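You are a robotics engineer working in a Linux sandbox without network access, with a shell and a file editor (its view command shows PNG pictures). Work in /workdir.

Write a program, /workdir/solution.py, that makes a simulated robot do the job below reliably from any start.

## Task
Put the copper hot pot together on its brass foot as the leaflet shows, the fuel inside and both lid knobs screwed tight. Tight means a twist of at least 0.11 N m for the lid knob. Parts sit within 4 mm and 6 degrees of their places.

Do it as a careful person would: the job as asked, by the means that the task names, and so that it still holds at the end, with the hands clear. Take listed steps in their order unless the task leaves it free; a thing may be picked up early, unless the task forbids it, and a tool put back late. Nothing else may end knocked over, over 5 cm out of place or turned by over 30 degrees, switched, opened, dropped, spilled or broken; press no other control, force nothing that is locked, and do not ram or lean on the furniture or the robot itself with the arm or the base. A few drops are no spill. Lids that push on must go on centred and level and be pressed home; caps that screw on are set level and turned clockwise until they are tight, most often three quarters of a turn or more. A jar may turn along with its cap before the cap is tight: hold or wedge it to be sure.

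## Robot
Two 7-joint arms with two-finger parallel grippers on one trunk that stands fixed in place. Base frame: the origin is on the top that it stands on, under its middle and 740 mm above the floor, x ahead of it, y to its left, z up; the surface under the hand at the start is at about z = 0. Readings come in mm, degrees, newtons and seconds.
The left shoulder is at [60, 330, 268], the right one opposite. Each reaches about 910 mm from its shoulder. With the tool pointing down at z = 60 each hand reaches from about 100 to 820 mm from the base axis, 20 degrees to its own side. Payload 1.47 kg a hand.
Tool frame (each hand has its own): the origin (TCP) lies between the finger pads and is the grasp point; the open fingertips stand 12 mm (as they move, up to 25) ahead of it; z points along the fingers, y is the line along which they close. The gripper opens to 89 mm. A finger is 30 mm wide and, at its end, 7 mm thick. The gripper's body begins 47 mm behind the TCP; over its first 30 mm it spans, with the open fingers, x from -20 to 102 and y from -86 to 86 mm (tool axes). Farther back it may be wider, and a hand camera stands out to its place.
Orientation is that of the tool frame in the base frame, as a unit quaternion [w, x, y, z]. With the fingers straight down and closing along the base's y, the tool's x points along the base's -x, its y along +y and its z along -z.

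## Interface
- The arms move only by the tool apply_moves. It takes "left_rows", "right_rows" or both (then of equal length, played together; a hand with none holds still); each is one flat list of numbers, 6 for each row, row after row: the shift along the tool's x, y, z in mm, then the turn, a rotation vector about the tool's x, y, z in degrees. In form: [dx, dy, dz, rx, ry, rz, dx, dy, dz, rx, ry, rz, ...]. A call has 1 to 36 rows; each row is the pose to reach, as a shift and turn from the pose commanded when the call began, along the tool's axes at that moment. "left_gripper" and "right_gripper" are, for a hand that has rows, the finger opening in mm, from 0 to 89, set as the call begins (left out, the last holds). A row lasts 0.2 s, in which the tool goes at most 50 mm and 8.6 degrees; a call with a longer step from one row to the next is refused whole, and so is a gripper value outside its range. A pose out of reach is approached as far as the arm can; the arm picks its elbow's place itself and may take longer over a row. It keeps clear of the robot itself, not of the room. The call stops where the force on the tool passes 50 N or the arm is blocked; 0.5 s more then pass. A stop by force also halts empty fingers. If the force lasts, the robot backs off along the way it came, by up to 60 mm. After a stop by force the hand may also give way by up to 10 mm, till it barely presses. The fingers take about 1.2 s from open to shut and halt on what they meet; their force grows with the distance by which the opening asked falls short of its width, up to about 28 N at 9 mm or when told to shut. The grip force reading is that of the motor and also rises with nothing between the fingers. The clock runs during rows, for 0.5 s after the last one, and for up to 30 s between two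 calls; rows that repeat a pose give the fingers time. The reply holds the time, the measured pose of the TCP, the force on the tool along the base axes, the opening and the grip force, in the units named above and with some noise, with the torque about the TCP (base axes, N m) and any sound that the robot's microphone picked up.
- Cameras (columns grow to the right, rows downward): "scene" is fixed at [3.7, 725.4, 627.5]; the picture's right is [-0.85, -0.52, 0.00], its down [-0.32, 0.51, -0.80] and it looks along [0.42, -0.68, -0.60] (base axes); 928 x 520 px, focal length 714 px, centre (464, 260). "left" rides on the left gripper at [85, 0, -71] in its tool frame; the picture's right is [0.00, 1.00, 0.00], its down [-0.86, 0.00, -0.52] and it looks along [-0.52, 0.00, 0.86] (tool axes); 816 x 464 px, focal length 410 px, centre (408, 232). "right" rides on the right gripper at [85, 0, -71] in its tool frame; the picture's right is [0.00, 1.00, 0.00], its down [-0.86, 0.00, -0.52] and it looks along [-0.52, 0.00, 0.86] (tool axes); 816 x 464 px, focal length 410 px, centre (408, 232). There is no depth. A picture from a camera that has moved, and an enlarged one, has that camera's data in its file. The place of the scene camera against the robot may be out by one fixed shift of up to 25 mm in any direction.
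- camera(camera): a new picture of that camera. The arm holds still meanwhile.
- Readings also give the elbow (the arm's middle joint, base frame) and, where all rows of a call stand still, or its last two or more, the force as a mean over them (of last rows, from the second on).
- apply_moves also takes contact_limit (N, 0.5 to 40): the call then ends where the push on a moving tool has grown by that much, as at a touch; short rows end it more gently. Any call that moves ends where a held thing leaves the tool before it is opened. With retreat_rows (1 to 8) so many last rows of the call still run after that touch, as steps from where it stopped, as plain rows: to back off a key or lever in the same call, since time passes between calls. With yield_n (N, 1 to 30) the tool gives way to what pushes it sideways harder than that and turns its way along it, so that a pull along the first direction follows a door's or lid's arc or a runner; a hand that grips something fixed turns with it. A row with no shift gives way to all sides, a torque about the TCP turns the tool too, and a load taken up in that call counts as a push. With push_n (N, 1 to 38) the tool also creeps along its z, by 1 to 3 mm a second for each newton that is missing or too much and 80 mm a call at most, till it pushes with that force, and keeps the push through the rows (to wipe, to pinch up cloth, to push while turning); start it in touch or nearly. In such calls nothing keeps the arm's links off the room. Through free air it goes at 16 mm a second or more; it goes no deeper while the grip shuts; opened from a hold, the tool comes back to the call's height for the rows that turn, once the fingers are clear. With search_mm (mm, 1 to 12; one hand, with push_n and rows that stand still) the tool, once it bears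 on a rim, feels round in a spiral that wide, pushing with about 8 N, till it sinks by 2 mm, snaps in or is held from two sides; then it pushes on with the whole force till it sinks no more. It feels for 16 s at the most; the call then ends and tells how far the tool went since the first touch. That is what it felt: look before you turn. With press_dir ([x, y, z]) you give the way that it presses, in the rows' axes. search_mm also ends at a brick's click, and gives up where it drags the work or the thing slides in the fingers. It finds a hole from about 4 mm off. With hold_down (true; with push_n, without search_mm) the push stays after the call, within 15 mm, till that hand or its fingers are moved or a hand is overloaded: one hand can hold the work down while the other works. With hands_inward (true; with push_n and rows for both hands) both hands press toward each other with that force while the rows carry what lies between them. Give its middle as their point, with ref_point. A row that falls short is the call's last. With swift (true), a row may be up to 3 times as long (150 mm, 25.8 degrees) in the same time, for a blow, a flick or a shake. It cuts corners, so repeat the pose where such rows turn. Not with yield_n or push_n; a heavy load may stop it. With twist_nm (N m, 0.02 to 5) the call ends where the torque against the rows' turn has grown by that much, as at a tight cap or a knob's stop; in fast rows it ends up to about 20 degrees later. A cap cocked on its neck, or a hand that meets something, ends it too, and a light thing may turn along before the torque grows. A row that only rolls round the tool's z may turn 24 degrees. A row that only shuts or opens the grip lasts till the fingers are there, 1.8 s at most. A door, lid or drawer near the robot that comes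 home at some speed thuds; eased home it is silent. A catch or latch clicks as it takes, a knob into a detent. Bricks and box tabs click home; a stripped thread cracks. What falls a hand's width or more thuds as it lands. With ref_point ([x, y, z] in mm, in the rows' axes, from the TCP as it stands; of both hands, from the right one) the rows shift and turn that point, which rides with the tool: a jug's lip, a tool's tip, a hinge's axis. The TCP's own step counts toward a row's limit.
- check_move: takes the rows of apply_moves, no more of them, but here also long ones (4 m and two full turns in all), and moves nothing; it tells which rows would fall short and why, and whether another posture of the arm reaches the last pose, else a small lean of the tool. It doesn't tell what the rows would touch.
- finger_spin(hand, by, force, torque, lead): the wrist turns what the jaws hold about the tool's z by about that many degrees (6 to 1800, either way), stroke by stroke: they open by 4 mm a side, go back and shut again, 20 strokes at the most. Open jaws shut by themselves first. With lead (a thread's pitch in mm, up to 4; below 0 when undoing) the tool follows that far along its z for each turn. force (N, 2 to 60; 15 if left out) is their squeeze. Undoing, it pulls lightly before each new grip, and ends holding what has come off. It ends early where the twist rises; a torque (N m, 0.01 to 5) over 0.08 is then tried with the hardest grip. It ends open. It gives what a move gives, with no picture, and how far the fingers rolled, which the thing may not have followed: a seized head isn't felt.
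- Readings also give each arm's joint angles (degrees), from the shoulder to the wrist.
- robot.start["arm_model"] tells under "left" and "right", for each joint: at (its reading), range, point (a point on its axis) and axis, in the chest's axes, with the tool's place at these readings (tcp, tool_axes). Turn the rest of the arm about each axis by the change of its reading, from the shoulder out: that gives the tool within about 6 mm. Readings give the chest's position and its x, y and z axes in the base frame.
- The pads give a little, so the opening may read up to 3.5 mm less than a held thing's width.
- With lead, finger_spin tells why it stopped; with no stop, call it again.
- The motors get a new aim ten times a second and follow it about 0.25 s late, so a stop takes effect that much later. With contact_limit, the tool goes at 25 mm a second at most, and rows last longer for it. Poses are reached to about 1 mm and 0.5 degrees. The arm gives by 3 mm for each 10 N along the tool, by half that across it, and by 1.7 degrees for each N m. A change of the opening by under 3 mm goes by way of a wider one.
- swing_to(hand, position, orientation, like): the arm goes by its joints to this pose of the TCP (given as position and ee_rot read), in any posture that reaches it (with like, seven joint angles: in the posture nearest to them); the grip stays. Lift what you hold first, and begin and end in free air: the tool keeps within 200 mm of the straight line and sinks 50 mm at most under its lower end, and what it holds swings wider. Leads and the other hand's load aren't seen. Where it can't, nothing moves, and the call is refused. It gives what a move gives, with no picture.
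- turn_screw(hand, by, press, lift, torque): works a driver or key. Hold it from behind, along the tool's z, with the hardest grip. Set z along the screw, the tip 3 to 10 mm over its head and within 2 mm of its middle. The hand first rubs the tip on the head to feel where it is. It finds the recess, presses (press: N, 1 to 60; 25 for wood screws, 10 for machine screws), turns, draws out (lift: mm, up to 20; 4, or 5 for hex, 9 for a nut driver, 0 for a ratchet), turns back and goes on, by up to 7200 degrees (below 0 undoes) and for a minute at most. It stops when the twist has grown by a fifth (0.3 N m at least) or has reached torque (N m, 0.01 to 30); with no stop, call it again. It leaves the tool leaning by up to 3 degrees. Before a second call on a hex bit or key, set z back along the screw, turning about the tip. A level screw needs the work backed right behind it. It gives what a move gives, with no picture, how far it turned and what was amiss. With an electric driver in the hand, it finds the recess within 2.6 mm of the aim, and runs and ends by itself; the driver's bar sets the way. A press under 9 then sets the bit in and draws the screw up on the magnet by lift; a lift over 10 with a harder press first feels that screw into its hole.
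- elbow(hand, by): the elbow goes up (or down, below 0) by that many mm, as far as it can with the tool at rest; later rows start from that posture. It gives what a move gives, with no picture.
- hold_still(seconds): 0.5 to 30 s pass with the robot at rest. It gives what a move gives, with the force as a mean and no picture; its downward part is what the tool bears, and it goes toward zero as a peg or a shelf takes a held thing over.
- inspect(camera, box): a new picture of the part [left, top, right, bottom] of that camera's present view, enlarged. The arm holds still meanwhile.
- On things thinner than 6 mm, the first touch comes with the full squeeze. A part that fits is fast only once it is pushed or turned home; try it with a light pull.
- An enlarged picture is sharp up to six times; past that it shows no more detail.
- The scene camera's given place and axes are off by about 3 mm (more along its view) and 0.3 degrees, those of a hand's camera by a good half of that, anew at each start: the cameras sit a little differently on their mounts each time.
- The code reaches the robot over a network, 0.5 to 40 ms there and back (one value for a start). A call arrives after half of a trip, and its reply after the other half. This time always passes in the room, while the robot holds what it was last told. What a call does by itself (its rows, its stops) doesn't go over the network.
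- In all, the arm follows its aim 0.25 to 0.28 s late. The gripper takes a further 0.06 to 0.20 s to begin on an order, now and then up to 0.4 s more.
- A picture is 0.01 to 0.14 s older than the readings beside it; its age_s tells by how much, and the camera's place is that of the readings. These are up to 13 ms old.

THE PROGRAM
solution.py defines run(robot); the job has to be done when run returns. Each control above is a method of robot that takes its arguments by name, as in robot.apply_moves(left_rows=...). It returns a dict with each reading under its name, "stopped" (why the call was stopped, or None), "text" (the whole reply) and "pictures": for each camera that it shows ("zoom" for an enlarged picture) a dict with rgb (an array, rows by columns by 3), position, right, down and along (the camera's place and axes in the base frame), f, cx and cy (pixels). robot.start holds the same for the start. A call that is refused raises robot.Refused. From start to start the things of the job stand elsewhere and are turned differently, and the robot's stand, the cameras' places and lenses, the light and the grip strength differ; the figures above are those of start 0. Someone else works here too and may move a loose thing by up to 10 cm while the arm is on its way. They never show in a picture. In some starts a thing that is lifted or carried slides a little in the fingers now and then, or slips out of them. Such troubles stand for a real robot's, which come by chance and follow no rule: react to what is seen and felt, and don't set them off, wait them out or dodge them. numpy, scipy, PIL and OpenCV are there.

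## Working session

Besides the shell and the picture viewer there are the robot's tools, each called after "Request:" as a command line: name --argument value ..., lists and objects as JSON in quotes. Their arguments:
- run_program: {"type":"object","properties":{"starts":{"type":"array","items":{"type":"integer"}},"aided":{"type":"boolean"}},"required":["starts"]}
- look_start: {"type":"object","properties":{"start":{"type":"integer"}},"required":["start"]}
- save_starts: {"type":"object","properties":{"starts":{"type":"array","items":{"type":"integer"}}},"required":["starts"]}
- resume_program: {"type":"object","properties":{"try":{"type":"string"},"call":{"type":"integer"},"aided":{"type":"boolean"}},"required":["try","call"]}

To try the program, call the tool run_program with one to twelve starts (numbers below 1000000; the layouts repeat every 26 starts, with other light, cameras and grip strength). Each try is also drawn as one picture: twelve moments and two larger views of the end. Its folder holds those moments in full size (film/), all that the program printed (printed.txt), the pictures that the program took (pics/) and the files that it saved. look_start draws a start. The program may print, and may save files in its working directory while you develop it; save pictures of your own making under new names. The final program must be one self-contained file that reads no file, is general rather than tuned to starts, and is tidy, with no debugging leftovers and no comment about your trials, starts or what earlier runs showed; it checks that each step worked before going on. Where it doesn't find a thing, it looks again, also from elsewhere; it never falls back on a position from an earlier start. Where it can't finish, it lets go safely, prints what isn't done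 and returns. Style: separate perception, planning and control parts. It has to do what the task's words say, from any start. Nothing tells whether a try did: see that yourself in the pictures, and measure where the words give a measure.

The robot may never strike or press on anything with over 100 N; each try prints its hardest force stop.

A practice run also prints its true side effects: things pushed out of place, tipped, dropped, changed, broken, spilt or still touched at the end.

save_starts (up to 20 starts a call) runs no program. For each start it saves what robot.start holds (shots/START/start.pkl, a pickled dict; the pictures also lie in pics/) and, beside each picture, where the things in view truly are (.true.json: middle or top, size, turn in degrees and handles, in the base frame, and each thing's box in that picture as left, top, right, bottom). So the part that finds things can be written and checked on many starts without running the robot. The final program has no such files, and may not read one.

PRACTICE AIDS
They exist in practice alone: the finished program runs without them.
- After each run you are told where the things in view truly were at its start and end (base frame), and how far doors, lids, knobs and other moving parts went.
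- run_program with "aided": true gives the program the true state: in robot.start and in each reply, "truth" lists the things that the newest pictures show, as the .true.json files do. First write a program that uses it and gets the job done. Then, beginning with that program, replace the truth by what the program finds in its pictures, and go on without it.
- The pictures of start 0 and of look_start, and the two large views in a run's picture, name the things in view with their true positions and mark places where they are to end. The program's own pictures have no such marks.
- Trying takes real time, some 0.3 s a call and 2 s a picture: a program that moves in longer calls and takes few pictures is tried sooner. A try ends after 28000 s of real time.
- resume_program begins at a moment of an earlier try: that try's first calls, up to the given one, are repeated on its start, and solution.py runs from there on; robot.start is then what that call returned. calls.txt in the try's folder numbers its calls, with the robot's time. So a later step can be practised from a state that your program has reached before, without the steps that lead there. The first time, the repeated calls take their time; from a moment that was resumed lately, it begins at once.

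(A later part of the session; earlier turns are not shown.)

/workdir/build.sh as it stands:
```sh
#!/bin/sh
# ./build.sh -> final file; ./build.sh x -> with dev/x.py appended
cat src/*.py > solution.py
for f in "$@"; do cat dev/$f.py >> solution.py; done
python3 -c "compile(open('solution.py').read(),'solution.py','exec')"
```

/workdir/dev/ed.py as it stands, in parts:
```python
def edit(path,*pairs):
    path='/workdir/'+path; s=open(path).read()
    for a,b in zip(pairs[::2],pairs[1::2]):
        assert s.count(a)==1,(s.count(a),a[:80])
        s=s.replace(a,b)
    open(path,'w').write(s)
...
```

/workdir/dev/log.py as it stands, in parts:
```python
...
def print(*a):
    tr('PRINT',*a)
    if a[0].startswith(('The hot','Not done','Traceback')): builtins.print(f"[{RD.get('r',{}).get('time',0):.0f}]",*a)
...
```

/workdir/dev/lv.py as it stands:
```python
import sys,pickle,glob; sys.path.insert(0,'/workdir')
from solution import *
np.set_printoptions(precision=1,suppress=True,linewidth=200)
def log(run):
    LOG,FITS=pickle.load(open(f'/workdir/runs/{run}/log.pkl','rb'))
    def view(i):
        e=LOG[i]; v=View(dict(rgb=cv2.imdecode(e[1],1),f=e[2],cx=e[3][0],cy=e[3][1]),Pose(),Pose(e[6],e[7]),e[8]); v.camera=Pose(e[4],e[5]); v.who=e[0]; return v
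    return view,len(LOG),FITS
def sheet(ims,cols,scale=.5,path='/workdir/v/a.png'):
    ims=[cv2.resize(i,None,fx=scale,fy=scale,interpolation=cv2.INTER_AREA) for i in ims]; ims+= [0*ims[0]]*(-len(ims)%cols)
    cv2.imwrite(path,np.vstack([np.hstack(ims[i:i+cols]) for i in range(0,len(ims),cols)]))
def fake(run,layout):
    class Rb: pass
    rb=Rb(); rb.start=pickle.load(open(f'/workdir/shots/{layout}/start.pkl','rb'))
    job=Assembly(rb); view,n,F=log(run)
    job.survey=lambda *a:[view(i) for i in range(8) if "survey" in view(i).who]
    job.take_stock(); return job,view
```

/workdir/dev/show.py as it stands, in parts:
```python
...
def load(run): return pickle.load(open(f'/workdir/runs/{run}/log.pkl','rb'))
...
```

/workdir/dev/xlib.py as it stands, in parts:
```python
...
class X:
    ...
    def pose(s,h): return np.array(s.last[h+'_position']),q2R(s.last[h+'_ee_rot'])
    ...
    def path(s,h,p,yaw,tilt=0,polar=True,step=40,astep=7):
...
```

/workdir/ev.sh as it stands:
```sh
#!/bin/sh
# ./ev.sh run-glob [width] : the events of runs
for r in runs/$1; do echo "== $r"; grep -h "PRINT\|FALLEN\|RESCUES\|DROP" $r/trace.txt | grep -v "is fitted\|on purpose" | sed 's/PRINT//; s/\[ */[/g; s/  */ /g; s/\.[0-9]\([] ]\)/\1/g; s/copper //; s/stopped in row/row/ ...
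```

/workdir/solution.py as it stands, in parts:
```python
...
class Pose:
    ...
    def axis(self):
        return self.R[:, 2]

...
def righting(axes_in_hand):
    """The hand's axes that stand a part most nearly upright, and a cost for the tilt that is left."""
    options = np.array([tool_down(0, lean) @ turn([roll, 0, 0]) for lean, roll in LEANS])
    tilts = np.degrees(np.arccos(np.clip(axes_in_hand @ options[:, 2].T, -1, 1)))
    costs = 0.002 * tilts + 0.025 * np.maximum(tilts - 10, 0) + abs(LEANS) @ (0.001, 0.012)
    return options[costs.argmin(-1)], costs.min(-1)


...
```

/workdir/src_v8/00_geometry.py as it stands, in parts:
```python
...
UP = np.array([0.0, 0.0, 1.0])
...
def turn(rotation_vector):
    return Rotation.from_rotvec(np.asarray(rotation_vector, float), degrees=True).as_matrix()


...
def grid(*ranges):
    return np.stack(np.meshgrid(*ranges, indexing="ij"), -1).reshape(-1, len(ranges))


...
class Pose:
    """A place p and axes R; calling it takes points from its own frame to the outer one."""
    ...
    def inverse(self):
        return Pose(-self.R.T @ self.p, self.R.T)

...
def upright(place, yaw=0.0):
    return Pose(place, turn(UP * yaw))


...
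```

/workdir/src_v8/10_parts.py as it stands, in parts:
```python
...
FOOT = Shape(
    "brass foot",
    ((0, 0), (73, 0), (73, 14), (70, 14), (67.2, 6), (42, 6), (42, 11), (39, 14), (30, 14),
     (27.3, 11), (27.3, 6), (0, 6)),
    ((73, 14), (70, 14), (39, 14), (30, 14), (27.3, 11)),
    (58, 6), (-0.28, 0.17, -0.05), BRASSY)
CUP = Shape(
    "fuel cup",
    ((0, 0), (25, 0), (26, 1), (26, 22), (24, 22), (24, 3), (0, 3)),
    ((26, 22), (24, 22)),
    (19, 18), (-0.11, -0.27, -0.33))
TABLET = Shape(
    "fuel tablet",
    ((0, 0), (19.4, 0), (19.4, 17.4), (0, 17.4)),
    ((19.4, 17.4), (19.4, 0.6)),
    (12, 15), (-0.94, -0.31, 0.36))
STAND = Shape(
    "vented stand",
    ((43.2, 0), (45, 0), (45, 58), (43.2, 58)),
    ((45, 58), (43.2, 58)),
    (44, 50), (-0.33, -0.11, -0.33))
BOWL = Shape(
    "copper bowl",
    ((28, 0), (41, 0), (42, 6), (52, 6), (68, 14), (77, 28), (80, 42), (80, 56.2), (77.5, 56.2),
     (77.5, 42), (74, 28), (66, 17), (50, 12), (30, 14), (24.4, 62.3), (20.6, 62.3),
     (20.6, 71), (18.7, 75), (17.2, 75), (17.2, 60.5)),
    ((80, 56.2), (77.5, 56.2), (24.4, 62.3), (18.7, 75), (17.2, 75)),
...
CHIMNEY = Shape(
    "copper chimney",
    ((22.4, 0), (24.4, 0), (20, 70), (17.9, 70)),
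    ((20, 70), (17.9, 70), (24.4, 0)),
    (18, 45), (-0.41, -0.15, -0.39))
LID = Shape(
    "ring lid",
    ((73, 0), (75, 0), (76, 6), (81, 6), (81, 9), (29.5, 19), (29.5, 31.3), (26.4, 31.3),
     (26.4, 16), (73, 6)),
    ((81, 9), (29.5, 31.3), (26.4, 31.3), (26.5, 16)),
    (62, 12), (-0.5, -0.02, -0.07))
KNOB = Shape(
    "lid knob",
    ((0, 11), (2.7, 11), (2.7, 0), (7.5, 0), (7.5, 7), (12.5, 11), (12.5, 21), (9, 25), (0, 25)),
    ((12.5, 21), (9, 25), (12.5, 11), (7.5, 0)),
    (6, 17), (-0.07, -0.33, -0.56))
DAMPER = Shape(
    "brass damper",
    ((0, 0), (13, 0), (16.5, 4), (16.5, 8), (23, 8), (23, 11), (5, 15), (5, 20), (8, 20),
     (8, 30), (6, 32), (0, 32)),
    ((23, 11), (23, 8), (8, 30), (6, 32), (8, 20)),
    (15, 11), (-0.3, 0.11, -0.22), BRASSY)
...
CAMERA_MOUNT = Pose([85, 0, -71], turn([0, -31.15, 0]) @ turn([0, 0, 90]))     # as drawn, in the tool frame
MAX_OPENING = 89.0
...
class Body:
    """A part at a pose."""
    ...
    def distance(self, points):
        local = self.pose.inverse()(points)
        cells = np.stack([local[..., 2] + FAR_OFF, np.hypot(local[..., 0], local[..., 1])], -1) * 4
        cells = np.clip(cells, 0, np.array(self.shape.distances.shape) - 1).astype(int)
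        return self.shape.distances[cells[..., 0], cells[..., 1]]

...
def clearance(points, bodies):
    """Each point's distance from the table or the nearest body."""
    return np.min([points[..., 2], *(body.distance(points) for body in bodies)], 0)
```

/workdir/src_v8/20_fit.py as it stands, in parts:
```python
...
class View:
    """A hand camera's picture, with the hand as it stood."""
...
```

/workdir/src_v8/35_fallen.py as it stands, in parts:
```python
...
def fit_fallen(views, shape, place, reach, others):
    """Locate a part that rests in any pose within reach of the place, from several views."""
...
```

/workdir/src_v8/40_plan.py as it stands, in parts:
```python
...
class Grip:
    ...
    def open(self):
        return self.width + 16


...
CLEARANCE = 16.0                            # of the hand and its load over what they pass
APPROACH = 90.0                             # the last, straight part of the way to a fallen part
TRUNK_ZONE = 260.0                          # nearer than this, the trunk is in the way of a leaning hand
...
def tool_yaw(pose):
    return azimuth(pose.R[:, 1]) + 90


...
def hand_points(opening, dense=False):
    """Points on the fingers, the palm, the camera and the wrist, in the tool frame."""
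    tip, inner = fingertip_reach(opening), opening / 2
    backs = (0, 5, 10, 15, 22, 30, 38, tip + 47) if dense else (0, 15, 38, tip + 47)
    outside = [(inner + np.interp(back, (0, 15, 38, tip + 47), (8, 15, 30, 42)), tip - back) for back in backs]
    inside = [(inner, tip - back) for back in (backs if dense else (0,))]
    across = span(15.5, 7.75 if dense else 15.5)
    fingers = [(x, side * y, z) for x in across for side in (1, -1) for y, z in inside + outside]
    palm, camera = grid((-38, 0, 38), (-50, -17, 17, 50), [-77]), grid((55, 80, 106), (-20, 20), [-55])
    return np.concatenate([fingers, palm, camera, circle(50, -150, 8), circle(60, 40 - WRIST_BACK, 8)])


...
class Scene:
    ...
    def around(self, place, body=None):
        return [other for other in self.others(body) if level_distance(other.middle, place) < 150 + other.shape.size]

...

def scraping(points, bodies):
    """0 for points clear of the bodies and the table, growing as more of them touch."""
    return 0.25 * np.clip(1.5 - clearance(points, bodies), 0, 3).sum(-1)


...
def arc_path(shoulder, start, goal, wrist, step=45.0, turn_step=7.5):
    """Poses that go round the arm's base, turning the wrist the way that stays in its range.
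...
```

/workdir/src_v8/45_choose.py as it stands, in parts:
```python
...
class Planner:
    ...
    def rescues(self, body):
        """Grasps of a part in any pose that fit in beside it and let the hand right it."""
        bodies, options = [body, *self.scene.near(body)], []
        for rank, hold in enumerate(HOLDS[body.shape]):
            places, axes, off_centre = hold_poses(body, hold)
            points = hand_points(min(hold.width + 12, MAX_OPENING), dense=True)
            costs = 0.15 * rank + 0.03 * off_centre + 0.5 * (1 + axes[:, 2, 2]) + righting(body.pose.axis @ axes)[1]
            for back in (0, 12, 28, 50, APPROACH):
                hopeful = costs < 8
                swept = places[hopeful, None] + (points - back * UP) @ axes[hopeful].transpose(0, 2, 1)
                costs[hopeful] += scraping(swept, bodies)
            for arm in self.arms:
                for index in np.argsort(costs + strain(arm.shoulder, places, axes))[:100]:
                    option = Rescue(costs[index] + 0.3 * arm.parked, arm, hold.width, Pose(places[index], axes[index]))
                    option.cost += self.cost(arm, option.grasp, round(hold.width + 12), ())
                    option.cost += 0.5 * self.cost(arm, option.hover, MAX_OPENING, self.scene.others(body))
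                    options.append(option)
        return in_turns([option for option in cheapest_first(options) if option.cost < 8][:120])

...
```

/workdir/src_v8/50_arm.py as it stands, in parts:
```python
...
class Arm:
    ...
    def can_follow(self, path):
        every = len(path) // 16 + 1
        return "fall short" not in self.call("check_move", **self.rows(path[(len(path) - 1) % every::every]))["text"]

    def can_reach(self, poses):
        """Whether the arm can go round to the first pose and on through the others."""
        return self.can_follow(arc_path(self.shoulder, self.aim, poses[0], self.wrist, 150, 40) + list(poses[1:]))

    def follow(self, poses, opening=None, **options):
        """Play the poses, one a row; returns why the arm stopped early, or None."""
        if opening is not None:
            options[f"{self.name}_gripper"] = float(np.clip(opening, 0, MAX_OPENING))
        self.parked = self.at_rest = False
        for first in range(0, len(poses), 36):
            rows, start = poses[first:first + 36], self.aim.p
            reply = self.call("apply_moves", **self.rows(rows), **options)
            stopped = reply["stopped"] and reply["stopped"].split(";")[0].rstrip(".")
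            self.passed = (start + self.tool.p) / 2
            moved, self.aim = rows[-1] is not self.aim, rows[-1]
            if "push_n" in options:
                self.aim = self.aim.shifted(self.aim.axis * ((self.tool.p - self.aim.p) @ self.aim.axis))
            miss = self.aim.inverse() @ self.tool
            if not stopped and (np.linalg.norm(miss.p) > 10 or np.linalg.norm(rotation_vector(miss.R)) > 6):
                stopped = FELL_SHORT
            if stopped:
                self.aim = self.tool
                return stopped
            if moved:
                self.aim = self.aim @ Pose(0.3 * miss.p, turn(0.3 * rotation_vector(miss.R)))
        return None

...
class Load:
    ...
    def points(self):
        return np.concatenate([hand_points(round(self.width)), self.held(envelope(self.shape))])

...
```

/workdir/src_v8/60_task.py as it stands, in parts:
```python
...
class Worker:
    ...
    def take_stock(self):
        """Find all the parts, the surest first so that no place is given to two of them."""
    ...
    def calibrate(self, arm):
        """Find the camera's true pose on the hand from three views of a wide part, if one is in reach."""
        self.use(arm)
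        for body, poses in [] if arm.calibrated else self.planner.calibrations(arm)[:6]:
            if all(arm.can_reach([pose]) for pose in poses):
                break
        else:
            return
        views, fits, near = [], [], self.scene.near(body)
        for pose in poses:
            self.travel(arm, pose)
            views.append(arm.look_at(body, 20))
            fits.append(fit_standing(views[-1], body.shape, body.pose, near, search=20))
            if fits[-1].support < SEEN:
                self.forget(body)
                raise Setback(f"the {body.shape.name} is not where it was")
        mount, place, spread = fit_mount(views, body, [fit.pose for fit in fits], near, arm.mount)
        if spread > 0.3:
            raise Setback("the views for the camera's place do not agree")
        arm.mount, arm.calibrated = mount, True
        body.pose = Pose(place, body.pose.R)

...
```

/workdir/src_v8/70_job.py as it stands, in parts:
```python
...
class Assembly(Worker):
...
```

```bash
cd /workdir && cat > v/r5021.py <<'E'
import sys,json; sys.path.insert(0,'/workdir/dev')
from lv import *
from PIL import Image
def pv(run,n):
    f=glob.glob(f'/workdir/runs/{run}/pics/{n:03d}_*.png')[0]; j=json.load(open(f[:-3]+'json'))
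    R=np.array([j['right'],j['down'],j['along']]).T; cam=Pose(j['position'],R)
    return View(dict(rgb=np.array(Image.open(f).convert('RGB')),f=j['f'],cx=j['cx'],cy=j['cy']),CAMERA_MOUNT,cam@CAMERA_MOUNT.inverse(),89)
run='042_start5021'
class Rb: pass
rb=Rb(); rb.start=pickle.load(open('/workdir/shots/3/start.pkl','rb'))
job=Assembly(rb)
ids=sorted(int(f.split('/')[-1][:3]) for f in glob.glob(f'/workdir/runs/{run}/pics/0*.png'))
ids=[i for i in ids if i>0][:8]
job.survey=lambda *a:[pv(run,i) for i in ids]
job.take_stock()
sc=job.scene; c=np.array([221,383,0.])
sc.loose=[b for b in sc.loose if b.shape is DAMPER or (b.shape is KNOB and b.pose.p[1]>300)]
sc.built=[Body(s,upright(c+z*UP,100)) for s,z in ((FOOT,0),(CUP,6),(TABLET,9),(STAND,6),(BOWL,56),(CHIMNEY,118.3),(LID,106.2))]
V=[pv(run,i) for i in (386,390,395)]
v=V[0]; ray=v.camera.R@np.array([*((np.array([408,232])-v.centre)/v.focal),1]); place=v.camera.p+ray*(12-v.camera.p[2])/ray[2]
fit=fit_fallen(V,KNOB,place,25,sc.around(place)); knob=Body(KNOB,fit.pose); sc.loose.append(knob)
if __name__=='__main__':
    print(knob.middle,knob.pose.axis,fit.support)
    for o in job.planner.rescues(knob)[:8]:
        g=o.grasp; pts=hand_points(o.width+12,True); cl=clearance(g(pts)+0,sc.built); cl=np.min([b.distance(g(pts)) for b in sc.built],0)
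        skin=g.inverse()(np.concatenate([b.pose(b.shape.skin) for b in sc.built[4:]]))
        i=np.argsort(np.hypot(skin[:,0],skin[:,1]))[:2]
        print(o.arm.name,f'{o.cost:.2f}',g.p,'axis',g.axis*10,f'yaw {tool_yaw(g):.0f}','clear',cl.min().round(1),pts[cl.argmin()],'pot in tool',skin[i].tolist() and skin[i].round(0).tolist())
E
python3 v/r5021.py
```

```text
[319.9 453.6  12.2] [0.4 0.6 0.7] 0.5228658536585366
left 0.45 [320.9 455.4  28.1] axis [ -0.1  -0.2 -10. ] yaw 60 clear 1.1 [-38. -50. -77.] pot in tool [[-38.0, -23.0, -83.0], [-38.0, -23.0, -86.0]]
left 0.53 [323.6 460.   33.3] axis [-1.4 -2.4 -9.6] yaw 60 clear 22.2 [-38. -50. -77.] pot in tool [[-58.0, -24.0, -36.0], [-59.0, -23.0, -50.0]]
left 0.53 [317.9 457.6  33.7] axis [ 1.4 -1.2 -9.8] yaw 50 clear 2.0 [-38. -17. -77.] pot in tool [[-40.0, 3.0, -79.0], [-40.0, 3.0, -82.0]]
left 0.53 [324.3 454.   33.7] axis [-1.8  0.6 -9.8] yaw 71 clear 2.1 [-38. -50. -77.] pot in tool [[-45.0, -28.0, -60.0], [-45.0, -30.0, -74.0]]
left 0.57 [326.  464.2  31.2] axis [-2.6 -4.5 -8.6] yaw 60 clear 27.3 [-15.5 -26.5  24.5] pot in tool [[-70.0, -24.0, -19.0], [-70.0, -27.0, -3.0]]
left 0.59 [324.9 462.3  27.9] axis [ -0.1  -0.2 -10. ] yaw 60 clear 4.0 [-38. -50. -77.] pot in tool [[-46.0, -23.0, -83.0], [-46.0, -23.0, -86.0]]
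left 0.59 [318.9 451.9  29.8] axis [-1.4 -2.4 -9.6] yaw 60 clear 12.5 [-38. -50. -77.] pot in tool [[-50.0, -24.0, -42.0], [-51.0, -23.0, -56.0]]
left 0.65 [325.  462.5  33.9] axis [ -0.1  -0.2 -10. ] yaw 60 clear 3.4 [-38. -50. -77.] pot in tool [[-46.0, -23.0, -77.0], [-46.0, -23.0, -80.0]]
```

```bash
cd /workdir && grep -n "scraping\|dense\|, True)" src/*.py | cut -c1-170; python3 - <<'E'
import sys; sys.path.insert(0,'dev')
from ed import edit
edit('src/40_plan.py',
"""    palm, camera = grid((-38, 0, 38), (-50, -17, 17, 50), [-77]), grid((55, 80, 106), (-20, 20), [-55])
""",
"""    palm = grid((-38, 0, 38), (-50, -17, 17, 50), (-77, -95, -113, -131) if dense else [-77])
    camera = grid((55, 80, 106), (-20, 20), [-55])
""",
'''def scraping(points, bodies):
    """0 for points clear of the bodies and the table, growing as more of them touch."""
    return 0.25 * np.clip(1.5 - clearance(points, bodies), 0, 3).sum(-1)
''',
'''def scraping(points, bodies, margins=1.5):
    """0 for points clear of the bodies and the table, growing as more of them come within their margins."""
    return 0.75 * np.clip((margins - clearance(points, bodies)) / (margins + 1.5), 0, 1).sum(-1)
''',
"""APPROACH = 90.0 """,
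"""PALM_ROOM = 16.0                            # of the palm and the camera beside a part
APPROACH = 90.0 """)
edit('src/45_choose.py',
"""            points = hand_points(min(hold.width + 12, MAX_OPENING), dense=True)
""",
"""            points = hand_points(min(hold.width + 12, MAX_OPENING), dense=True)
            margins = np.where(points[:, 2] < -50, PALM_ROOM, 1.5)
""",
"costs[hopeful] += scraping(swept, bodies)","costs[hopeful] += scraping(swept, bodies, margins)")
edit('src/50_arm.py',
'''    def follow(self, poses''',
'''    def can_visit(self, poses):
        """Whether the arm can go round to each of the poses in turn."""
        path = arc_path(self.shoulder, self.aim, poses[0], self.wrist, 200, 60)
        for pose in poses[1:]:
            path += arc_path(self.shoulder, path[-1], pose, 0.0, 200, 45)
        return self.can_follow(path)

    def follow(self, poses''')
edit('src/60_task.py',
"            if all(arm.can_reach([pose]) for pose in poses):\n","            if arm.can_visit(poses):\n")
E
./build.sh; python3 v/r5021.py; ls runs/*/fallen.pkl | wc -l
```

```text
src/40_plan.py:71:def hand_points(opening, dense=False):
src/40_plan.py:74:    backs = (0, 5, 10, 15, 22, 30, 38, tip + 47) if dense else (0, 15, 38, tip + 47)
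src/40_plan.py:76:    inside = [(inner, tip - back) for back in (backs if dense else (0,))]
src/40_plan.py:77:    across = span(15.5, 7.75 if dense else 15.5)
src/40_plan.py:240:def scraping(points, bodies):
src/40_plan.py:313:        risk = max(scraping(pose(points), bodies) + room.risk(pose(points), ()) for pose in path)
src/45_choose.py:165:            points = hand_points(min(hold.width + 12, MAX_OPENING), dense=True)
src/45_choose.py:170:                costs[hopeful] += scraping(swept, bodies)
src/45_choose.py:184:        way = min((UP, -tool.axis), key=lambda way: scraping(skin + along * way, bodies).sum())
src/60_task.py:44:            points, bodies = hand_points(round(arm.opening), True), self.scene.around(arm.aim.p)
[319.9 453.6  12.2] [0.4 0.6 0.7] 0.5228658536585366
left 0.53 [323.6 460.   33.3] axis [-1.4 -2.4 -9.6] yaw 60 clear 22.2 [-38. -50. -77.] pot in tool [[-58.0, -24.0, -36.0], [-59.0, -23.0, -50.0]]
left 0.57 [326.  464.2  31.2] axis [-2.6 -4.5 -8.6] yaw 60 clear 27.3 [-15.5 -26.5  24.5] pot in tool [[-70.0, -24.0, -19.0], [-70.0, -27.0, -3.0]]
left 0.65 [327.4 466.7  31.1] axis [-1.4 -2.4 -9.6] yaw 60 clear 29.5 [-38. -50. -77.] pot in tool [[-66.0, -24.0, -36.0], [-67.0, -23.0, -50.0]]
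left 0.66 [323.7 451.5  35.1] axis [-2.6 -1.9 -9.5] yaw 71 clear 16.0 [-38. -50. -77.] pot in tool [[-42.0, -43.0, -32.0], [-55.0, -28.0, -31.0]]
left 0.66 [316.1 455.9  35.1] axis [-0.3 -3.2 -9.5] yaw 50 clear 19.8 [-38. -17. -77.] pot in tool [[-53.0, -3.0, -38.0], [-54.0, 0.0, -52.0]]
left 0.68 [321.4 461.5  33. ] axis [-0.3 -3.2 -9.5] yaw 50 clear 27.5 [-38. -17. -77.] pot in tool [[-61.0, -3.0, -38.0], [-62.0, 0.0, -52.0]]
left 0.68 [325.9 458.9  33. ] axis [-2.6 -1.9 -9.5] yaw 71 clear 19.8 [-38. -50. -77.] pot in tool [[-50.0, -43.0, -32.0], [-51.0, -45.0, -46.0]]
left 0.69 [322.5 458.2  35.3] axis [-2.6 -4.5 -8.6] yaw 60 clear 21.6 [-15.5 -26.5  24.5] pot in tool [[-62.0, -24.0, -19.0], [-62.0, -27.0, -3.0]]
72
```

```bash
cd /workdir && cat > v/resc_cmp.py <<'E'
import sys,pickle,glob,importlib.util,time,numpy as np
np.set_printoptions(precision=0,suppress=True)
def load(path,name):
    spec=importlib.util.spec_from_file_location(name,path); m=importlib.util.module_from_spec(spec); sys.modules[name]=m; spec.loader.exec_module(m); return m
M=[load('/workdir/v/final_v8.py','old'),load('/workdir/solution.py','new')]
class Rb: pass
rb=Rb(); rb.start=pickle.load(open('/workdir/shots/3/start.pkl','rb'))
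seen=set(); n=0; T=[0,0]
for f in sorted(glob.glob('/workdir/runs/*/fallen.pkl')):
    for ids,name,place,reach,others,truth,p,R,sup in pickle.load(open(f,'rb')):
        key=(f,name,tuple(np.round(p/15)))
        if sup<0.48 or key in seen or (R[2,2]>0.997 and p[2]<3): continue
        seen.add(key); out=[]
        for k,m in enumerate(M):
            S={s.name:s for s in [m.FOOT]+[x.shape for x in m.STEPS]}
            job=m.Assembly(rb); job.scene.room.heights=job.scene.room.heights*0
            b=m.Body(S[name],m.Pose(p,R)); job.scene.loose=[m.Body(S[a],m.Pose(q,Q)) for a,q,Q in others]+[b]
            t=time.process_time(); o=job.planner.rescues(b); T[k]+=time.process_time()-t
            out.append((o[0].cost,m.righting(b.pose.axis@o[0].grasp.R)[1]) if o else (9,9))
        n+=1
        if out[1][0]-out[0][0]>0.1: print(f.split('/')[3],name,b.middle,f'tilt {b.pose.tilt:.0f}',*(f'{c:.2f}/{r:.2f}' for c,r in out))
print(n,T)
E
time OMP_NUM_THREADS=1 python3 v/resc_cmp.py
```

```text
018_start2 brass damper [458. 279.  16.] tilt 125 1.43/0.88 1.61/0.88
018_start4 fuel cup [298. 146.  27.] tilt 90 0.79/0.07 0.94/0.48
022_start203 brass damper [409. -66.  15.] tilt 126 1.42/0.88 1.60/0.88
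028_start2019 lid knob [155. 303.  12.] tilt 27 3.18/0.00 3.92/0.03
028_start2019 lid knob [157. 305.  14.] tilt 68 4.68/0.05 6.01/0.46
028_start2021 lid knob [350. 170.  13.] tilt 91 1.40/0.88 1.57/0.88
60 [36.209391033, 39.819239288000006]
real	1m47.736s
user	1m16.430s
sys	0m0.672s
```

```bash
cd /workdir && cat dev/beside.py; cat dev/stock.py; cat dev/drop.py
```

```text
_fy=fit_yaw; DONE=[]
def fit_yaw(view,body,rod,others=(),search=90.0):
    r=_fy(view,body,rod,others,search)
    if search==4 and len(DONE) in (0,2):
        r=Fit(r.pose@upright([0,0,0],8 if DONE else -7),1.0,22); tr('PRINT stud misjudged on purpose')
    if search==4: DONE.append(1)
    return r


def run(robot):
    job=Assembly(robot); truth={}
    call=Arm.call
    def c(self,control,**k):
        r=call(self,control,**k)
        for x in r.get('truth') or []: truth[(x['name'],tuple(np.round(np.array(x['centre'])[:2]/15)))]=x['centre']
        return r
    Arm.call=c
    views=job.survey(); job.survey=lambda:views; job.take_stock(); job.use(None)
    out=[]
    for shape in dict.fromkeys([FOOT]+[s.shape for s in STEPS]):
        T=[p for (n,_),p in truth.items() if n==shape.name]
        off=lambda p:min([level_distance(p,t) for t in T],default=999)
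        C=find_candidates(views,shape)
        good=[m for m,p in C if off(p.p)<15]; bad=[(m,p) for m,p in C if off(p.p)>=15]
        got=[off(b.pose.p) for b in job.scene.loose if b.shape is shape]
        out.append((shape.name,good,[(m,p.p) for m,p in bad],got))
    pickle.dump((out,job.scene.room.far_edge,job.scene.room.heights),open('stock.pkl','wb')); pickle.dump((LOG,FITS),open('log.pkl','wb'))


# ---- dev: deliberate drops, to practise the recovery ----
DROP_P=globals().get('DROP_P',{CUP:.4,TABLET:.4,STAND:.5,BOWL:.5,CHIMNEY:.6,LID:.5,KNOB:.5,DAMPER:.7})
_travel=Worker.travel; DROPPED=set(); RNG=[]
def travel(self,arm,goal):
    if not RNG: RNG.append(np.random.default_rng(int(abs(np.array(arm.robot.start['pictures']['left']['rgb'],float).sum()))))
    key=len(self.scene.built)
    if self.load and key not in DROPPED and caller(1) in('seat','start_knob') or self.load and key not in DROPPED and sys._getframe(1).f_code.co_name in('seat','start_knob'):
        DROPPED.add(key)
        if RNG[0].random()<DROP_P[self.load.shape]:
            path=next(low_routes(arm.shoulder,arm.aim,goal,arm.wrist,self.scene.room,self.load.points,self.scene.others()))
            first=next(i for i,p in enumerate(path) if level_distance(p.p,goal.p)<self.load.shape.radius+60)
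            k=int(RNG[0].integers(max(first-1,1),max(len(path)+1,2))); start=arm.aim.p
            arm.move(path[:k]); tr('DROP',self.load.shape.name,'at',self.load.body.pose.p,f'{level_distance(arm.aim.p,goal.p):.0f} from goal')
            arm.follow([arm.aim]+path[k:k+6],self.load.width+12); arm.set_fingers(0); arm.passed=(start+arm.tool.p)/2
            raise Setback('dropped on purpose')
    return _travel(self,arm,goal)
Worker.travel=travel
```

```bash
cd /workdir && cat > dev/knobsonly.py <<'E'

DROP_P={CUP:0,TABLET:0,STAND:0,BOWL:0,CHIMNEY:0,LID:0,KNOB:1,DAMPER:1}
CUT=1200
_ff0=Assembly.find_foot
def find_foot(self):
    print('calibrated',[a.calibrated for a in self.arms]); return _ff0(self)
Assembly.find_foot=find_foot
E
./build.sh log cut knobsonly drop
```

```text
(no output)
```

Request:
run_program --starts '[4006,4007,4021,4024]' --aided true

```text
start 4006: the program ran to its end; ended at 1201 s after 959 calls; force stops 0; side effects: cp damper is still touched; picture: runs/043_start4006/film.png
truly, at the start (base frame, mm): brass foot middle [222.0, 370.0, 7.0], turned -99.0 degrees; fuel cup middle [406.0, 488.0, 11.0], turned 89.0 degrees; fuel tablet middle [396.0, 355.0, 9.0], turned -126.0 degrees; vented stand middle [403.0, 587.0, 29.0], turned 81.0 degrees; copper bowl middle [221.0, 584.0, 38.0], turned -155.0 degrees; copper chimney middle [422.0, 273.0, 35.0], turned 111.0 degrees; ring lid middle [180.0, 165.0, 16.0], turned 90.0 degrees; brass damper middle [307.0, 122.0, 16.0], turned -167.0 degrees; lid knob middle [370.0, 24.0, 13.0], turned 65.0 degrees; lid knob middle [310.0, 214.0, 13.0], turned 13.0 degrees; slotted divider middle [296.0, -86.0, 37.0], turned 0.0 degrees; slotted divider middle [296.0, -122.0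, 37.0], turned 0.0 degrees; copper pot leaflet middle [577.0, 363.0, 133.0], turned -91.0 degrees; slotted divider middle [296.0, -156.0, 37.0], turned 0.0 degrees; divider rack middle [296.0, -139.0, 14.0], turned -90.0 degrees; slotted divider middle [296.0, -192.0, 37.0], turned 0.0 degrees
truly, at the end (base frame, mm): brass foot middle [223.0, 370.0, 7.0], turned -99.0 degrees; fuel cup middle [223.0, 371.0, 17.0], turned 179.0 degrees; vented stand middle [222.0, 372.0, 35.0], turned 62.0 degrees; copper bowl middle [222.0, 372.0, 94.0], turned 105.0 degrees; copper chimney middle [219.0, 731.0, 23.0], turned 143.0 degrees; ring lid middle [223.0, 370.0, 122.0], turned 105.0 degrees; brass damper middle [319.0, 533.0, 16.0], turned 129.0 degrees; lid knob middle [206.0, 433.0, 128.0], turned -31.0 degrees; lid knob middle [239.0, 307.0, 128.0], turned 43.0 degrees; bitter melon ring middle [326.0, 808.0, 13.0], turned 141.0 degrees; bitter melon ring middle [253.0, 808.0, 13.0], turned 124.0 degrees; copper pot leaflet middle [577.0, 363.0, 133.0], turned -91.0 degrees; bitter melon ring middle [180.0, 808.0, 13.0], turned 107.0 degrees; food tray middle [216.0, 845.0, 6.0], turned -90.0 degrees; bitter melon ring middle [107.0, 808.0, 13.0], turned 90.0 degrees; pierced corn round middle [325.0, 882.0, 17.0], turned 141.0 degrees
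cut

start 4007: the program ran to its end; ended at 961 s after 748 calls; force stops 0; side effects: none; picture: runs/043_start4007/film.png
truly, at the start (base frame, mm): brass foot middle [221.0, 383.0, 7.0], turned -93.0 degrees; fuel cup middle [379.0, 562.0, 11.0], turned 75.0 degrees; fuel tablet middle [253.0, 549.0, 9.0], turned -2.0 degrees; vented stand middle [408.0, 670.0, 29.0], turned 82.0 degrees; copper bowl middle [101.0, 591.0, 38.0], turned 121.0 degrees; copper chimney middle [340.0, 235.0, 35.0], turned -25.0 degrees; ring lid middle [201.0, 90.0, 16.0], turned -180.0 degrees; brass damper middle [441.0, 216.0, 16.0], turned -79.0 degrees; lid knob middle [376.0, 435.0, 13.0], turned -94.0 degrees; lid knob middle [358.0, 115.0, 13.0], turned -82.0 degrees; slotted divider middle [296.0, -36.0, 37.0], turned 0.0 degrees; bitter melon ring middle [106.0, 858.0, 13.0], turned 90.0 degrees; slotted divider middle [296.0, -71.0, 37.0], turned 0.0 degrees; bitter melon ring middle [179.0, 858.0, 13.0], turned 107.0 degrees; slotted divider middle [296.0, -106.0, 37.0], turned 0.0 degrees; pierced corn round middle [106.0, 932.0, 17.0], turned 90.0 degrees
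truly, at the end (base frame, mm): brass foot middle [221.0, 383.0, 7.0], turned -93.0 degrees; fuel cup middle [222.0, 382.0, 17.0], turned 105.0 degrees; vented stand middle [222.0, 383.0, 35.0], turned -159.0 degrees; copper bowl middle [224.0, 383.0, 94.0], turned 105.0 degrees; copper chimney middle [223.0, 383.0, 153.0], turned 5.0 degrees; ring lid middle [222.0, 382.0, 122.0], turned -75.0 degrees; brass damper middle [224.0, 382.0, 196.0], turned -31.0 degrees; lid knob middle [239.0, 320.0, 128.0], turned 16.0 degrees; lid knob middle [205.0, 445.0, 128.0], turned 138.0 degrees; square pot middle [296.0, -325.0, 32.0], turned -90.0 degrees
[961] The hot pot is together.

start 4021: the program ran to its end; ended at 1102 s after 800 calls; force stops 0; side effects: none; picture: runs/043_start4021/film.png
truly, at the start (base frame, mm): brass foot middle [287.0, 362.0, 7.0], turned -85.0 degrees; fuel cup middle [365.0, 228.0, 11.0], turned 173.0 degrees; fuel tablet middle [425.0, 500.0, 9.0], turned 173.0 degrees; vented stand middle [316.0, 605.0, 29.0], turned -127.0 degrees; copper chimney middle [475.0, 310.0, 35.0], turned 91.0 degrees; ring lid middle [189.0, 159.0, 16.0], turned 89.0 degrees; brass damper middle [342.0, 104.0, 16.0], turned 13.0 degrees; lid knob middle [324.0, 24.0, 13.0], turned 134.0 degrees; lid knob middle [391.0, 42.0, 13.0], turned 151.0 degrees; slotted divider middle [346.0, -86.0, 37.0], turned 0.0 degrees; slotted divider middle [346.0, -122.0, 37.0], turned 0.0 degrees; copper pot leaflet middle [627.0, 368.0, 133.0], turned -92.0 degrees; slotted divider middle [346.0, -156.0, 37.0], turned 0.0 degrees; divider rack middle [346.0, -139.0, 14.0], turned -90.0 degrees; slotted divider middle [346.0, -192.0, 37.0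], turned 0.0 degrees; bitter melon ring middle [375.0, 808.0, 13.0], turned 141.0 degrees
truly, at the end (base frame, mm): brass foot middle [287.0, 362.0, 7.0], turned -85.0 degrees; vented stand middle [286.0, 361.0, 35.0], turned -159.0 degrees; copper bowl middle [287.0, 361.0, 94.0], turned 107.0 degrees; copper chimney middle [287.0, 361.0, 153.0], turned 108.0 degrees; ring lid middle [289.0, 361.0, 122.0], turned 106.0 degrees; brass damper middle [287.0, 361.0, 196.0], turned 79.0 degrees; lid knob middle [307.0, 299.0, 128.0], turned 170.0 degrees; lid knob middle [271.0, 424.0, 128.0], turned -113.0 degrees; bitter melon ring middle [229.0, 808.0, 13.0], turned 107.0 degrees; bitter melon ring middle [157.0, 808.0, 13.0], turned 90.0 degrees; bitter melon ring middle [303.0, 808.0, 13.0], turned 124.0 degrees; bitter melon ring middle [375.0, 808.0, 13.0], turned 141.0 degrees; food tray middle [266.0, 845.0, 6.0], turned -90.0 degrees; pierced corn round middle [229.0, 882.0, 17.0], turned 107.0 degrees; square pot middle [346.0, -375.0, 32.0], turned -90.0 degrees; pierced corn round middle [157.0, 882.0, 17.0], turned 90.0 degrees
[1102] The hot pot is together.

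start 4024: the program ran to its end; ended at 950 s after 757 calls; force stops 0; side effects: none; picture: runs/043_start4024/film.png
truly, at the start (base frame, mm): brass foot middle [248.0, 420.0, 7.0], turned -90.0 degrees; fuel cup middle [432.0, 509.0, 11.0], turned 102.0 degrees; fuel tablet middle [407.0, 434.0, 9.0], turned -10.0 degrees; vented stand middle [357.0, 641.0, 29.0], turned 94.0 degrees; copper bowl middle [51.0, 571.0, 38.0], turned -172.0 degrees; copper chimney middle [427.0, 339.0, 35.0], turned 84.0 degrees; brass damper middle [453.0, 126.0, 16.0], turned -100.0 degrees; lid knob middle [263.0, 576.0, 13.0], turned 92.0 degrees; lid knob middle [106.0, 426.0, 13.0], turned 38.0 degrees; slotted divider middle [296.0, -36.0, 37.0], turned 0.0 degrees; slotted divider middle [296.0, -72.0, 37.0], turned 0.0 degrees; slotted divider middle [296.0, -106.0, 37.0], turned 0.0 degrees; slotted divider middle [296.0, -142.0, 37.0], turned 0.0 degrees; bitter melon ring middle [107.0, 858.0, 13.0], turned 90.0 degrees; bitter melon ring middle [179.0, 858.0, 13.0], turned 107.0 degrees; pierced corn round middle [107.0, 932.0, 17.0], turned 90.0 degrees
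truly, at the end (base frame, mm): brass foot middle [248.0, 420.0, 7.0], turned -90.0 degrees; fuel cup middle [249.0, 421.0, 17.0], turned 12.0 degrees; vented stand middle [248.0, 421.0, 35.0], turned 79.0 degrees; copper bowl middle [249.0, 422.0, 94.0], turned 119.0 degrees; copper chimney middle [248.0, 422.0, 153.0], turned 113.0 degrees; ring lid middle [248.0, 421.0, 122.0], turned -62.0 degrees; brass damper middle [248.0, 421.0, 196.0], turned 20.0 degrees; lid knob middle [217.0, 479.0, 128.0], turned -79.0 degrees; lid knob middle [278.0, 364.0, 128.0], turned 97.0 degrees; bitter melon ring middle [253.0, 858.0, 13.0], turned 124.0 degrees; bitter melon ring middle [179.0, 858.0, 13.0], turned 107.0 degrees; bitter melon ring middle [325.0, 858.0, 13.0], turned 141.0 degrees; food tray middle [216.0, 895.0, 6.0], turned -90.0 degrees; square pot middle [296.0, -325.0, 32.0], turned -90.0 degrees
[950] The hot pot is together.
```

```bash
cd /workdir; ./ev.sh '043_*' 170
```

```text
== runs/043_start4006
[52] calibrated [False, True]
[159] Setback: row 10 (left hand): the held thing left the tool.
[221] Setback: the chimney is no longer under the hand.
[234] The chimney is not where it was.
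[309] DROP lid knob at [279 289 154] 43 from goal
[333] Moving the lid knob to a free place; it is tilted by 0 degrees.
[333] RESCUES 120 [('l', '0 w25 lean 30 rest 0.0'), ('l', '0 w25 lean 30 rest 0.0')] cpu 0
[494] The knob is tight at 0.18 N m.
[517] DROP lid knob at [273 467. 145] 75 from goal
[547] Moving the lid knob to a free place; it is tilted by 0 degrees.
[547] RESCUES 100 [('l', '0 w25 lean 15 rest 0.0'), ('l', '0 w25 lean 30 rest 0.0')] cpu 0
[713] The knob is tight at 0.17 N m.
[736] DROP brass damper at [221 370. 205] 0 from goal
[771] FALLEN 0 [85, 86, 87, 88] brass damper at [222 370. 94] reach 112 -> [221 370 196] tilt 1 sup 0.75 cpu 37 truth [([221.0, 370.0, 196], 0)]
[812] FALLEN 1 [89, 90, 91] brass damper at [221 370 196] reach 30 -> [222 370 135] tilt 177 sup 0.54 cpu 18 truth [([221.0, 370.0, 196], 0)]
[812] Moving the brass damper to a free place; it is tilted by 177 degrees.
[812] RESCUES 120 [('l', '4 w46 lean 27 rest 2.5'), ('l', '4 w46 lean 28 rest 2.5')] cpu 1
[870] FALLEN 2 [92, 93, 94] brass damper at [320. 533 22] reach 30 -> [295 530 21] tilt 63 sup 0.25 cpu 8 truth [([248.0, 555.0, 16], 126)]
[894] FALLEN 3 [96, 97, 98] brass damper at [250. 552 16. ] reach 30 -> [247 555 16] tilt 125 sup 0.75 cpu 9 truth [([248.0, 555.0, 16], 126)]
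[894] Moving the brass damper to a free place; it is tilted by 125 degrees.
[894] RESCUES 106 [('l', '1 w46 lean 50 rest 0.9'), ('l', '1 w46 lean 35 rest 0.9')] cpu 0
[939] FALLEN 4 [99, 100, 101] brass damper at [263 555 22] reach 30 -> [266 546 16] tilt 1 sup 0.75 cpu 9 truth [([266.0, 547.0, 16], 0)]
[965] Setback: the fingers met something on the way to the brass damper.
[997] Setback: the fingers met something on the way to the brass damper.
[1020] Setback: the fingers met something on the way to the brass damper.
[1052] The brass damper stopped 25 mm over its seat.
[1055] The brass damper stopped 24 mm over its seat.
[1059] The brass damper stopped 25 mm over its seat.
[1059] Setback: the brass damper does not go home.
[1103] The brass damper stopped -3 mm over its seat.
[1109] The brass damper stopped -3 mm over its seat.
[1114] The brass damper stopped -3 mm over its seat.
[1116] Setback: the brass damper does not go home.
[1152] The brass damper stopped -3 mm over its seat.
[1158] The brass damper stopped -2 mm over its seat.
[1164] The brass damper stopped -3 mm over its seat.
[1165] Setback: the brass damper does not go home.
== runs/043_start4007
[71] Setback: the arm fell short.
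[79] calibrated [False, True]
[165] The bowl is not where it was.
[286] DROP lid knob at [263 452 153] 57 from goal
[311] FALLEN 0 [49, 50, 51] lid knob at [473 118. 12] reach 24 -> [473 118. 25. ] tilt 0 sup 0.00 cpu 0 truth [([376.0, 435.0, 13], 0), ([20.0, 604.0, 13], 90)]
[332] FALLEN 1 [53, 54, 55, 56] lid knob at [221 382 94] reach 103 -> [271 428 11] tilt 100 sup 0.39 cpu 29 truth [([376.0, 435.0, 13], 0), ([20.0, 604.0, 13], 90)]
[373] FALLEN 2 [57, 58, 59] lid knob at [271 428 11] reach 24 -> [256 434 13] tilt 57 sup 0.29 cpu 11 truth [([376.0, 435.0, 13], 0), ([20.0, 604.0, 13], 90)]
[429] FALLEN 3 [68, 69, 70] lid knob at [22 602 12] reach 24 -> [20 604. 13] tilt 91 sup 0.85 cpu 4 truth [([376.0, 435.0, 13], 0), ([20.0, 604.0, 13], 90)]
[429] Moving the lid knob to a free place; it is tilted by 91 degrees.
[429] RESCUES 120 [('l', '0 w25 lean 31 rest 0.1'), ('l', '0 w25 lean 31 rest 0.1')] cpu 0
[611] The knob is tight at 0.17 N m.
[632] DROP lid knob at [303 301 146] 68 from goal
[658] FALLEN 4 [82, 83, 84] lid knob at [242 55 12] reach 24 -> [238 51 12] tilt 179 sup 0.92 cpu 4 truth [([239.0, 51.0, 13], 180), ([206.0, 445.0, 128], 0)]
[658] Moving the lid knob to a free place; it is tilted by 179 degrees.
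[658] RESCUES 120 [('l', '2 w25 lean 29 rest 2.5'), ('l', '2 w25 lean 29 rest 2.5')] cpu 0
[697] FALLEN 5 [85, 86, 87] lid knob at [263 67 21] reach 24 -> [253 68 12] tilt 69 sup 0.87 cpu 4 truth [([254.0, 68.0, 12], 68), ([206.0, 445.0, 128], 0)]
[697] Moving the lid knob to a free place; it is tilted by 69 degrees.
[697] RESCUES 120 [('l', '0 w25 lean 9 rest 0.1'), ('l', '0 w25 lean 24 rest 0.0')] cpu 0
[881] The knob is tight at 0.18 N m.
[915] DROP brass damper at [288 335 153] 81 from goal
[961] The hot pot is together.
== runs/043_start4021
[81] calibrated [True, True]
[256] DROP lid knob at [312 240 114] 60 from goal
[292] FALLEN 0 [44, 45, 46] lid knob at [163 214 12] reach 24 -> [158 219 12] tilt 179 sup 0.91 cpu 6 truth [([158.0, 219.0, 13], 180), ([391.0, 42.0, 13], 0)]
[292] Moving the lid knob to a free place; it is tilted by 179 degrees.
[292] RESCUES 120 [('r', '2 w25 lean 30 rest 2.5'), ('r', '3 w25 lean 30 rest 2.5')] cpu 0
[336] FALLEN 1 [47, 48, 49] lid knob at [256 19 23. ] reach 24 -> [246 24 13. ] tilt 91 sup 0.86 cpu 5 truth [([247.0, 24.0, 13], 90), ([391.0, 42.0, 13], 0)]
[336] Moving the lid knob to a free place; it is tilted by 91 degrees.
[336] RESCUES 120 [('r', '0 w25 lean 31 rest 0.1'), ('r', '0 w25 lean 31 rest 0.1')] cpu 1
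[520] The knob is tight at 0.18 N m.
[543] DROP lid knob at [318. 390 204] 59 from goal
[569] FALLEN 2 [61, 62, 63] lid knob at [523 59. 12] reach 24 -> [523 59. 25. ] tilt 0 sup 0.00 cpu 0 truth [([306.0, 298.0, 128], 0), ([510.0, 542.0, 12], 68)]
[594] FALLEN 3 [65, 66, 67] lid knob at [511 539 12] reach 24 -> [514. 545 12] tilt 25 sup 0.60 cpu 4 truth [([306.0, 298.0, 128], 0), ([510.0, 542.0, 12], 68)]
[594] Moving the lid knob to a free place; it is tilted by 25 degrees.
[594] RESCUES 70 [('l', '3 w25 lean 17 rest 0.0'), ('l', '3 w25 lean 21 rest 0.0')] cpu 0
[639] The lid knob is not where it was.
[657] FALLEN 4 [73, 74, 75] lid knob at [439 516 12] reach 24 -> [441 521 13] tilt 146 sup 0.57 cpu 5 truth [([306.0, 298.0, 128], 0), ([438.0, 521.0, 13], 90)]
[657] Moving the lid knob to a free place; it is tilted by 146 degrees.
[657] RESCUES 98 [('l', '2 w25 lean 28 rest 1.7'), ('l', '2 w25 lean 15 rest 2.1')] cpu 0
[707] FALLEN 5 [76, 77, 78] lid knob at [440 524 19] reach 24 -> [437 524 12] tilt 91 sup 0.86 cpu 5 truth [([306.0, 298.0, 128], 0), ([438.0, 524.0, 13], 90)]
[707] Moving the lid knob to a free place; it is tilted by 91 degrees.
[707] RESCUES 120 [('l', '0 w25 lean 16 rest 0.5'), ('l', '0 w25 lean 31 rest 0.1')] cpu 1
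[888] The knob is tight at 0.23 N m.
[939] DROP brass damper at [283 347 204] 14 from goal
[975] FALLEN 6 [96, 97, 98, 99] brass damper at [287 361 94] reach 112 -> [283 347 204] tilt 1 sup 0.83 cpu 36 truth [([283.0, 348.0, 204], 0)]
[1016] FALLEN 7 [100, 101, 102] brass damper at [283 347 204] reach 30 -> [283 347 203] tilt 0 sup 0.94 cpu 21 truth [([283.0, 348.0, 204], 0)]
[1016] Moving the brass damper to a free place; it is tilted by 0 degrees.
[1016] RESCUES 120 [('l', '0 w46 lean 0 rest 0.0'), ('l', '0 w46 lean 0 rest 0.0')] cpu 1
[1101] The hot pot is together.
== runs/043_start4024
[73] calibrated [True, True]
[263] DROP lid knob at [183 530. 98] 62 from goal
[287] FALLEN 0 [44, 45, 46] lid knob at [176 475 12] reach 24 -> [180. 474 12] tilt 179 sup 0.91 cpu 8 truth [([180.0, 475.0, 13], 180), ([106.0, 426.0, 13], 0)]
[287] Moving the lid knob to a free place; it is tilted by 179 degrees.
[287] RESCUES 23 [('l', '3 w25 lean 31 rest 2.5'), ('l', '3 w25 lean 31 rest 2.5')] cpu 0
[335] FALLEN 1 [47, 48, 49] lid knob at [344 612 19] reach 24 -> [346 608 13. ] tilt 91 sup 0.82 cpu 6 truth [([346.0, 608.0, 13], 90), ([106.0, 426.0, 13], 0)]
[335] Moving the lid knob to a free place; it is tilted by 91 degrees.
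[335] RESCUES 120 [('l', '0 w25 lean 16 rest 0.5'), ('l', '0 w25 lean 1 rest 0.9')] cpu 1
[526] The knob is tight at 0.18 N m.
[539] Moving the lid knob to a free place; it is tilted by 0 degrees.
[539] RESCUES 82 [('l', '1 w25 lean 30 rest 0.0'), ('l', '1 w25 lean 30 rest 0.0')] cpu 0
[573] DROP lid knob at [305 294 91. ] 75 from goal
[596] FALLEN 2 [63, 64, 65] lid knob at [363. 259. 12] reach 24 -> [361 261. 12] tilt 179 sup 0.92 cpu 6 truth [([217.0, 479.0, 128], 0), ([361.0, 261.0, 13], 180)]
[596] Moving the lid knob to a free place; it is tilted by 179 degrees.
[596] RESCUES 120 [('l', '2 w25 lean 29 rest 2.5'), ('l', '2 w25 lean 29 rest 2.5')] cpu 0
[642] FALLEN 3 [66, 67, 68] lid knob at [384 227 21] reach 24 -> [386 234 12] tilt 69 sup 0.90 cpu 4 truth [([217.0, 479.0, 128], 0), ([386.0, 235.0, 12], 68)]
[642] Moving the lid knob to a free place; it is tilted by 69 degrees.
[642] RESCUES 120 [('l', '0 w25 lean 9 rest 0.1'), ('l', '0 w25 lean 24 rest 0.0')] cpu 0
[685] Setback: the lid knob is no longer under the hand.
[702] The lid knob is not where it was.
[856] The knob is tight at 0.19 N m.
[899] DROP brass damper at [265 346 161] 76 from goal
[949] The hot pot is together.
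```

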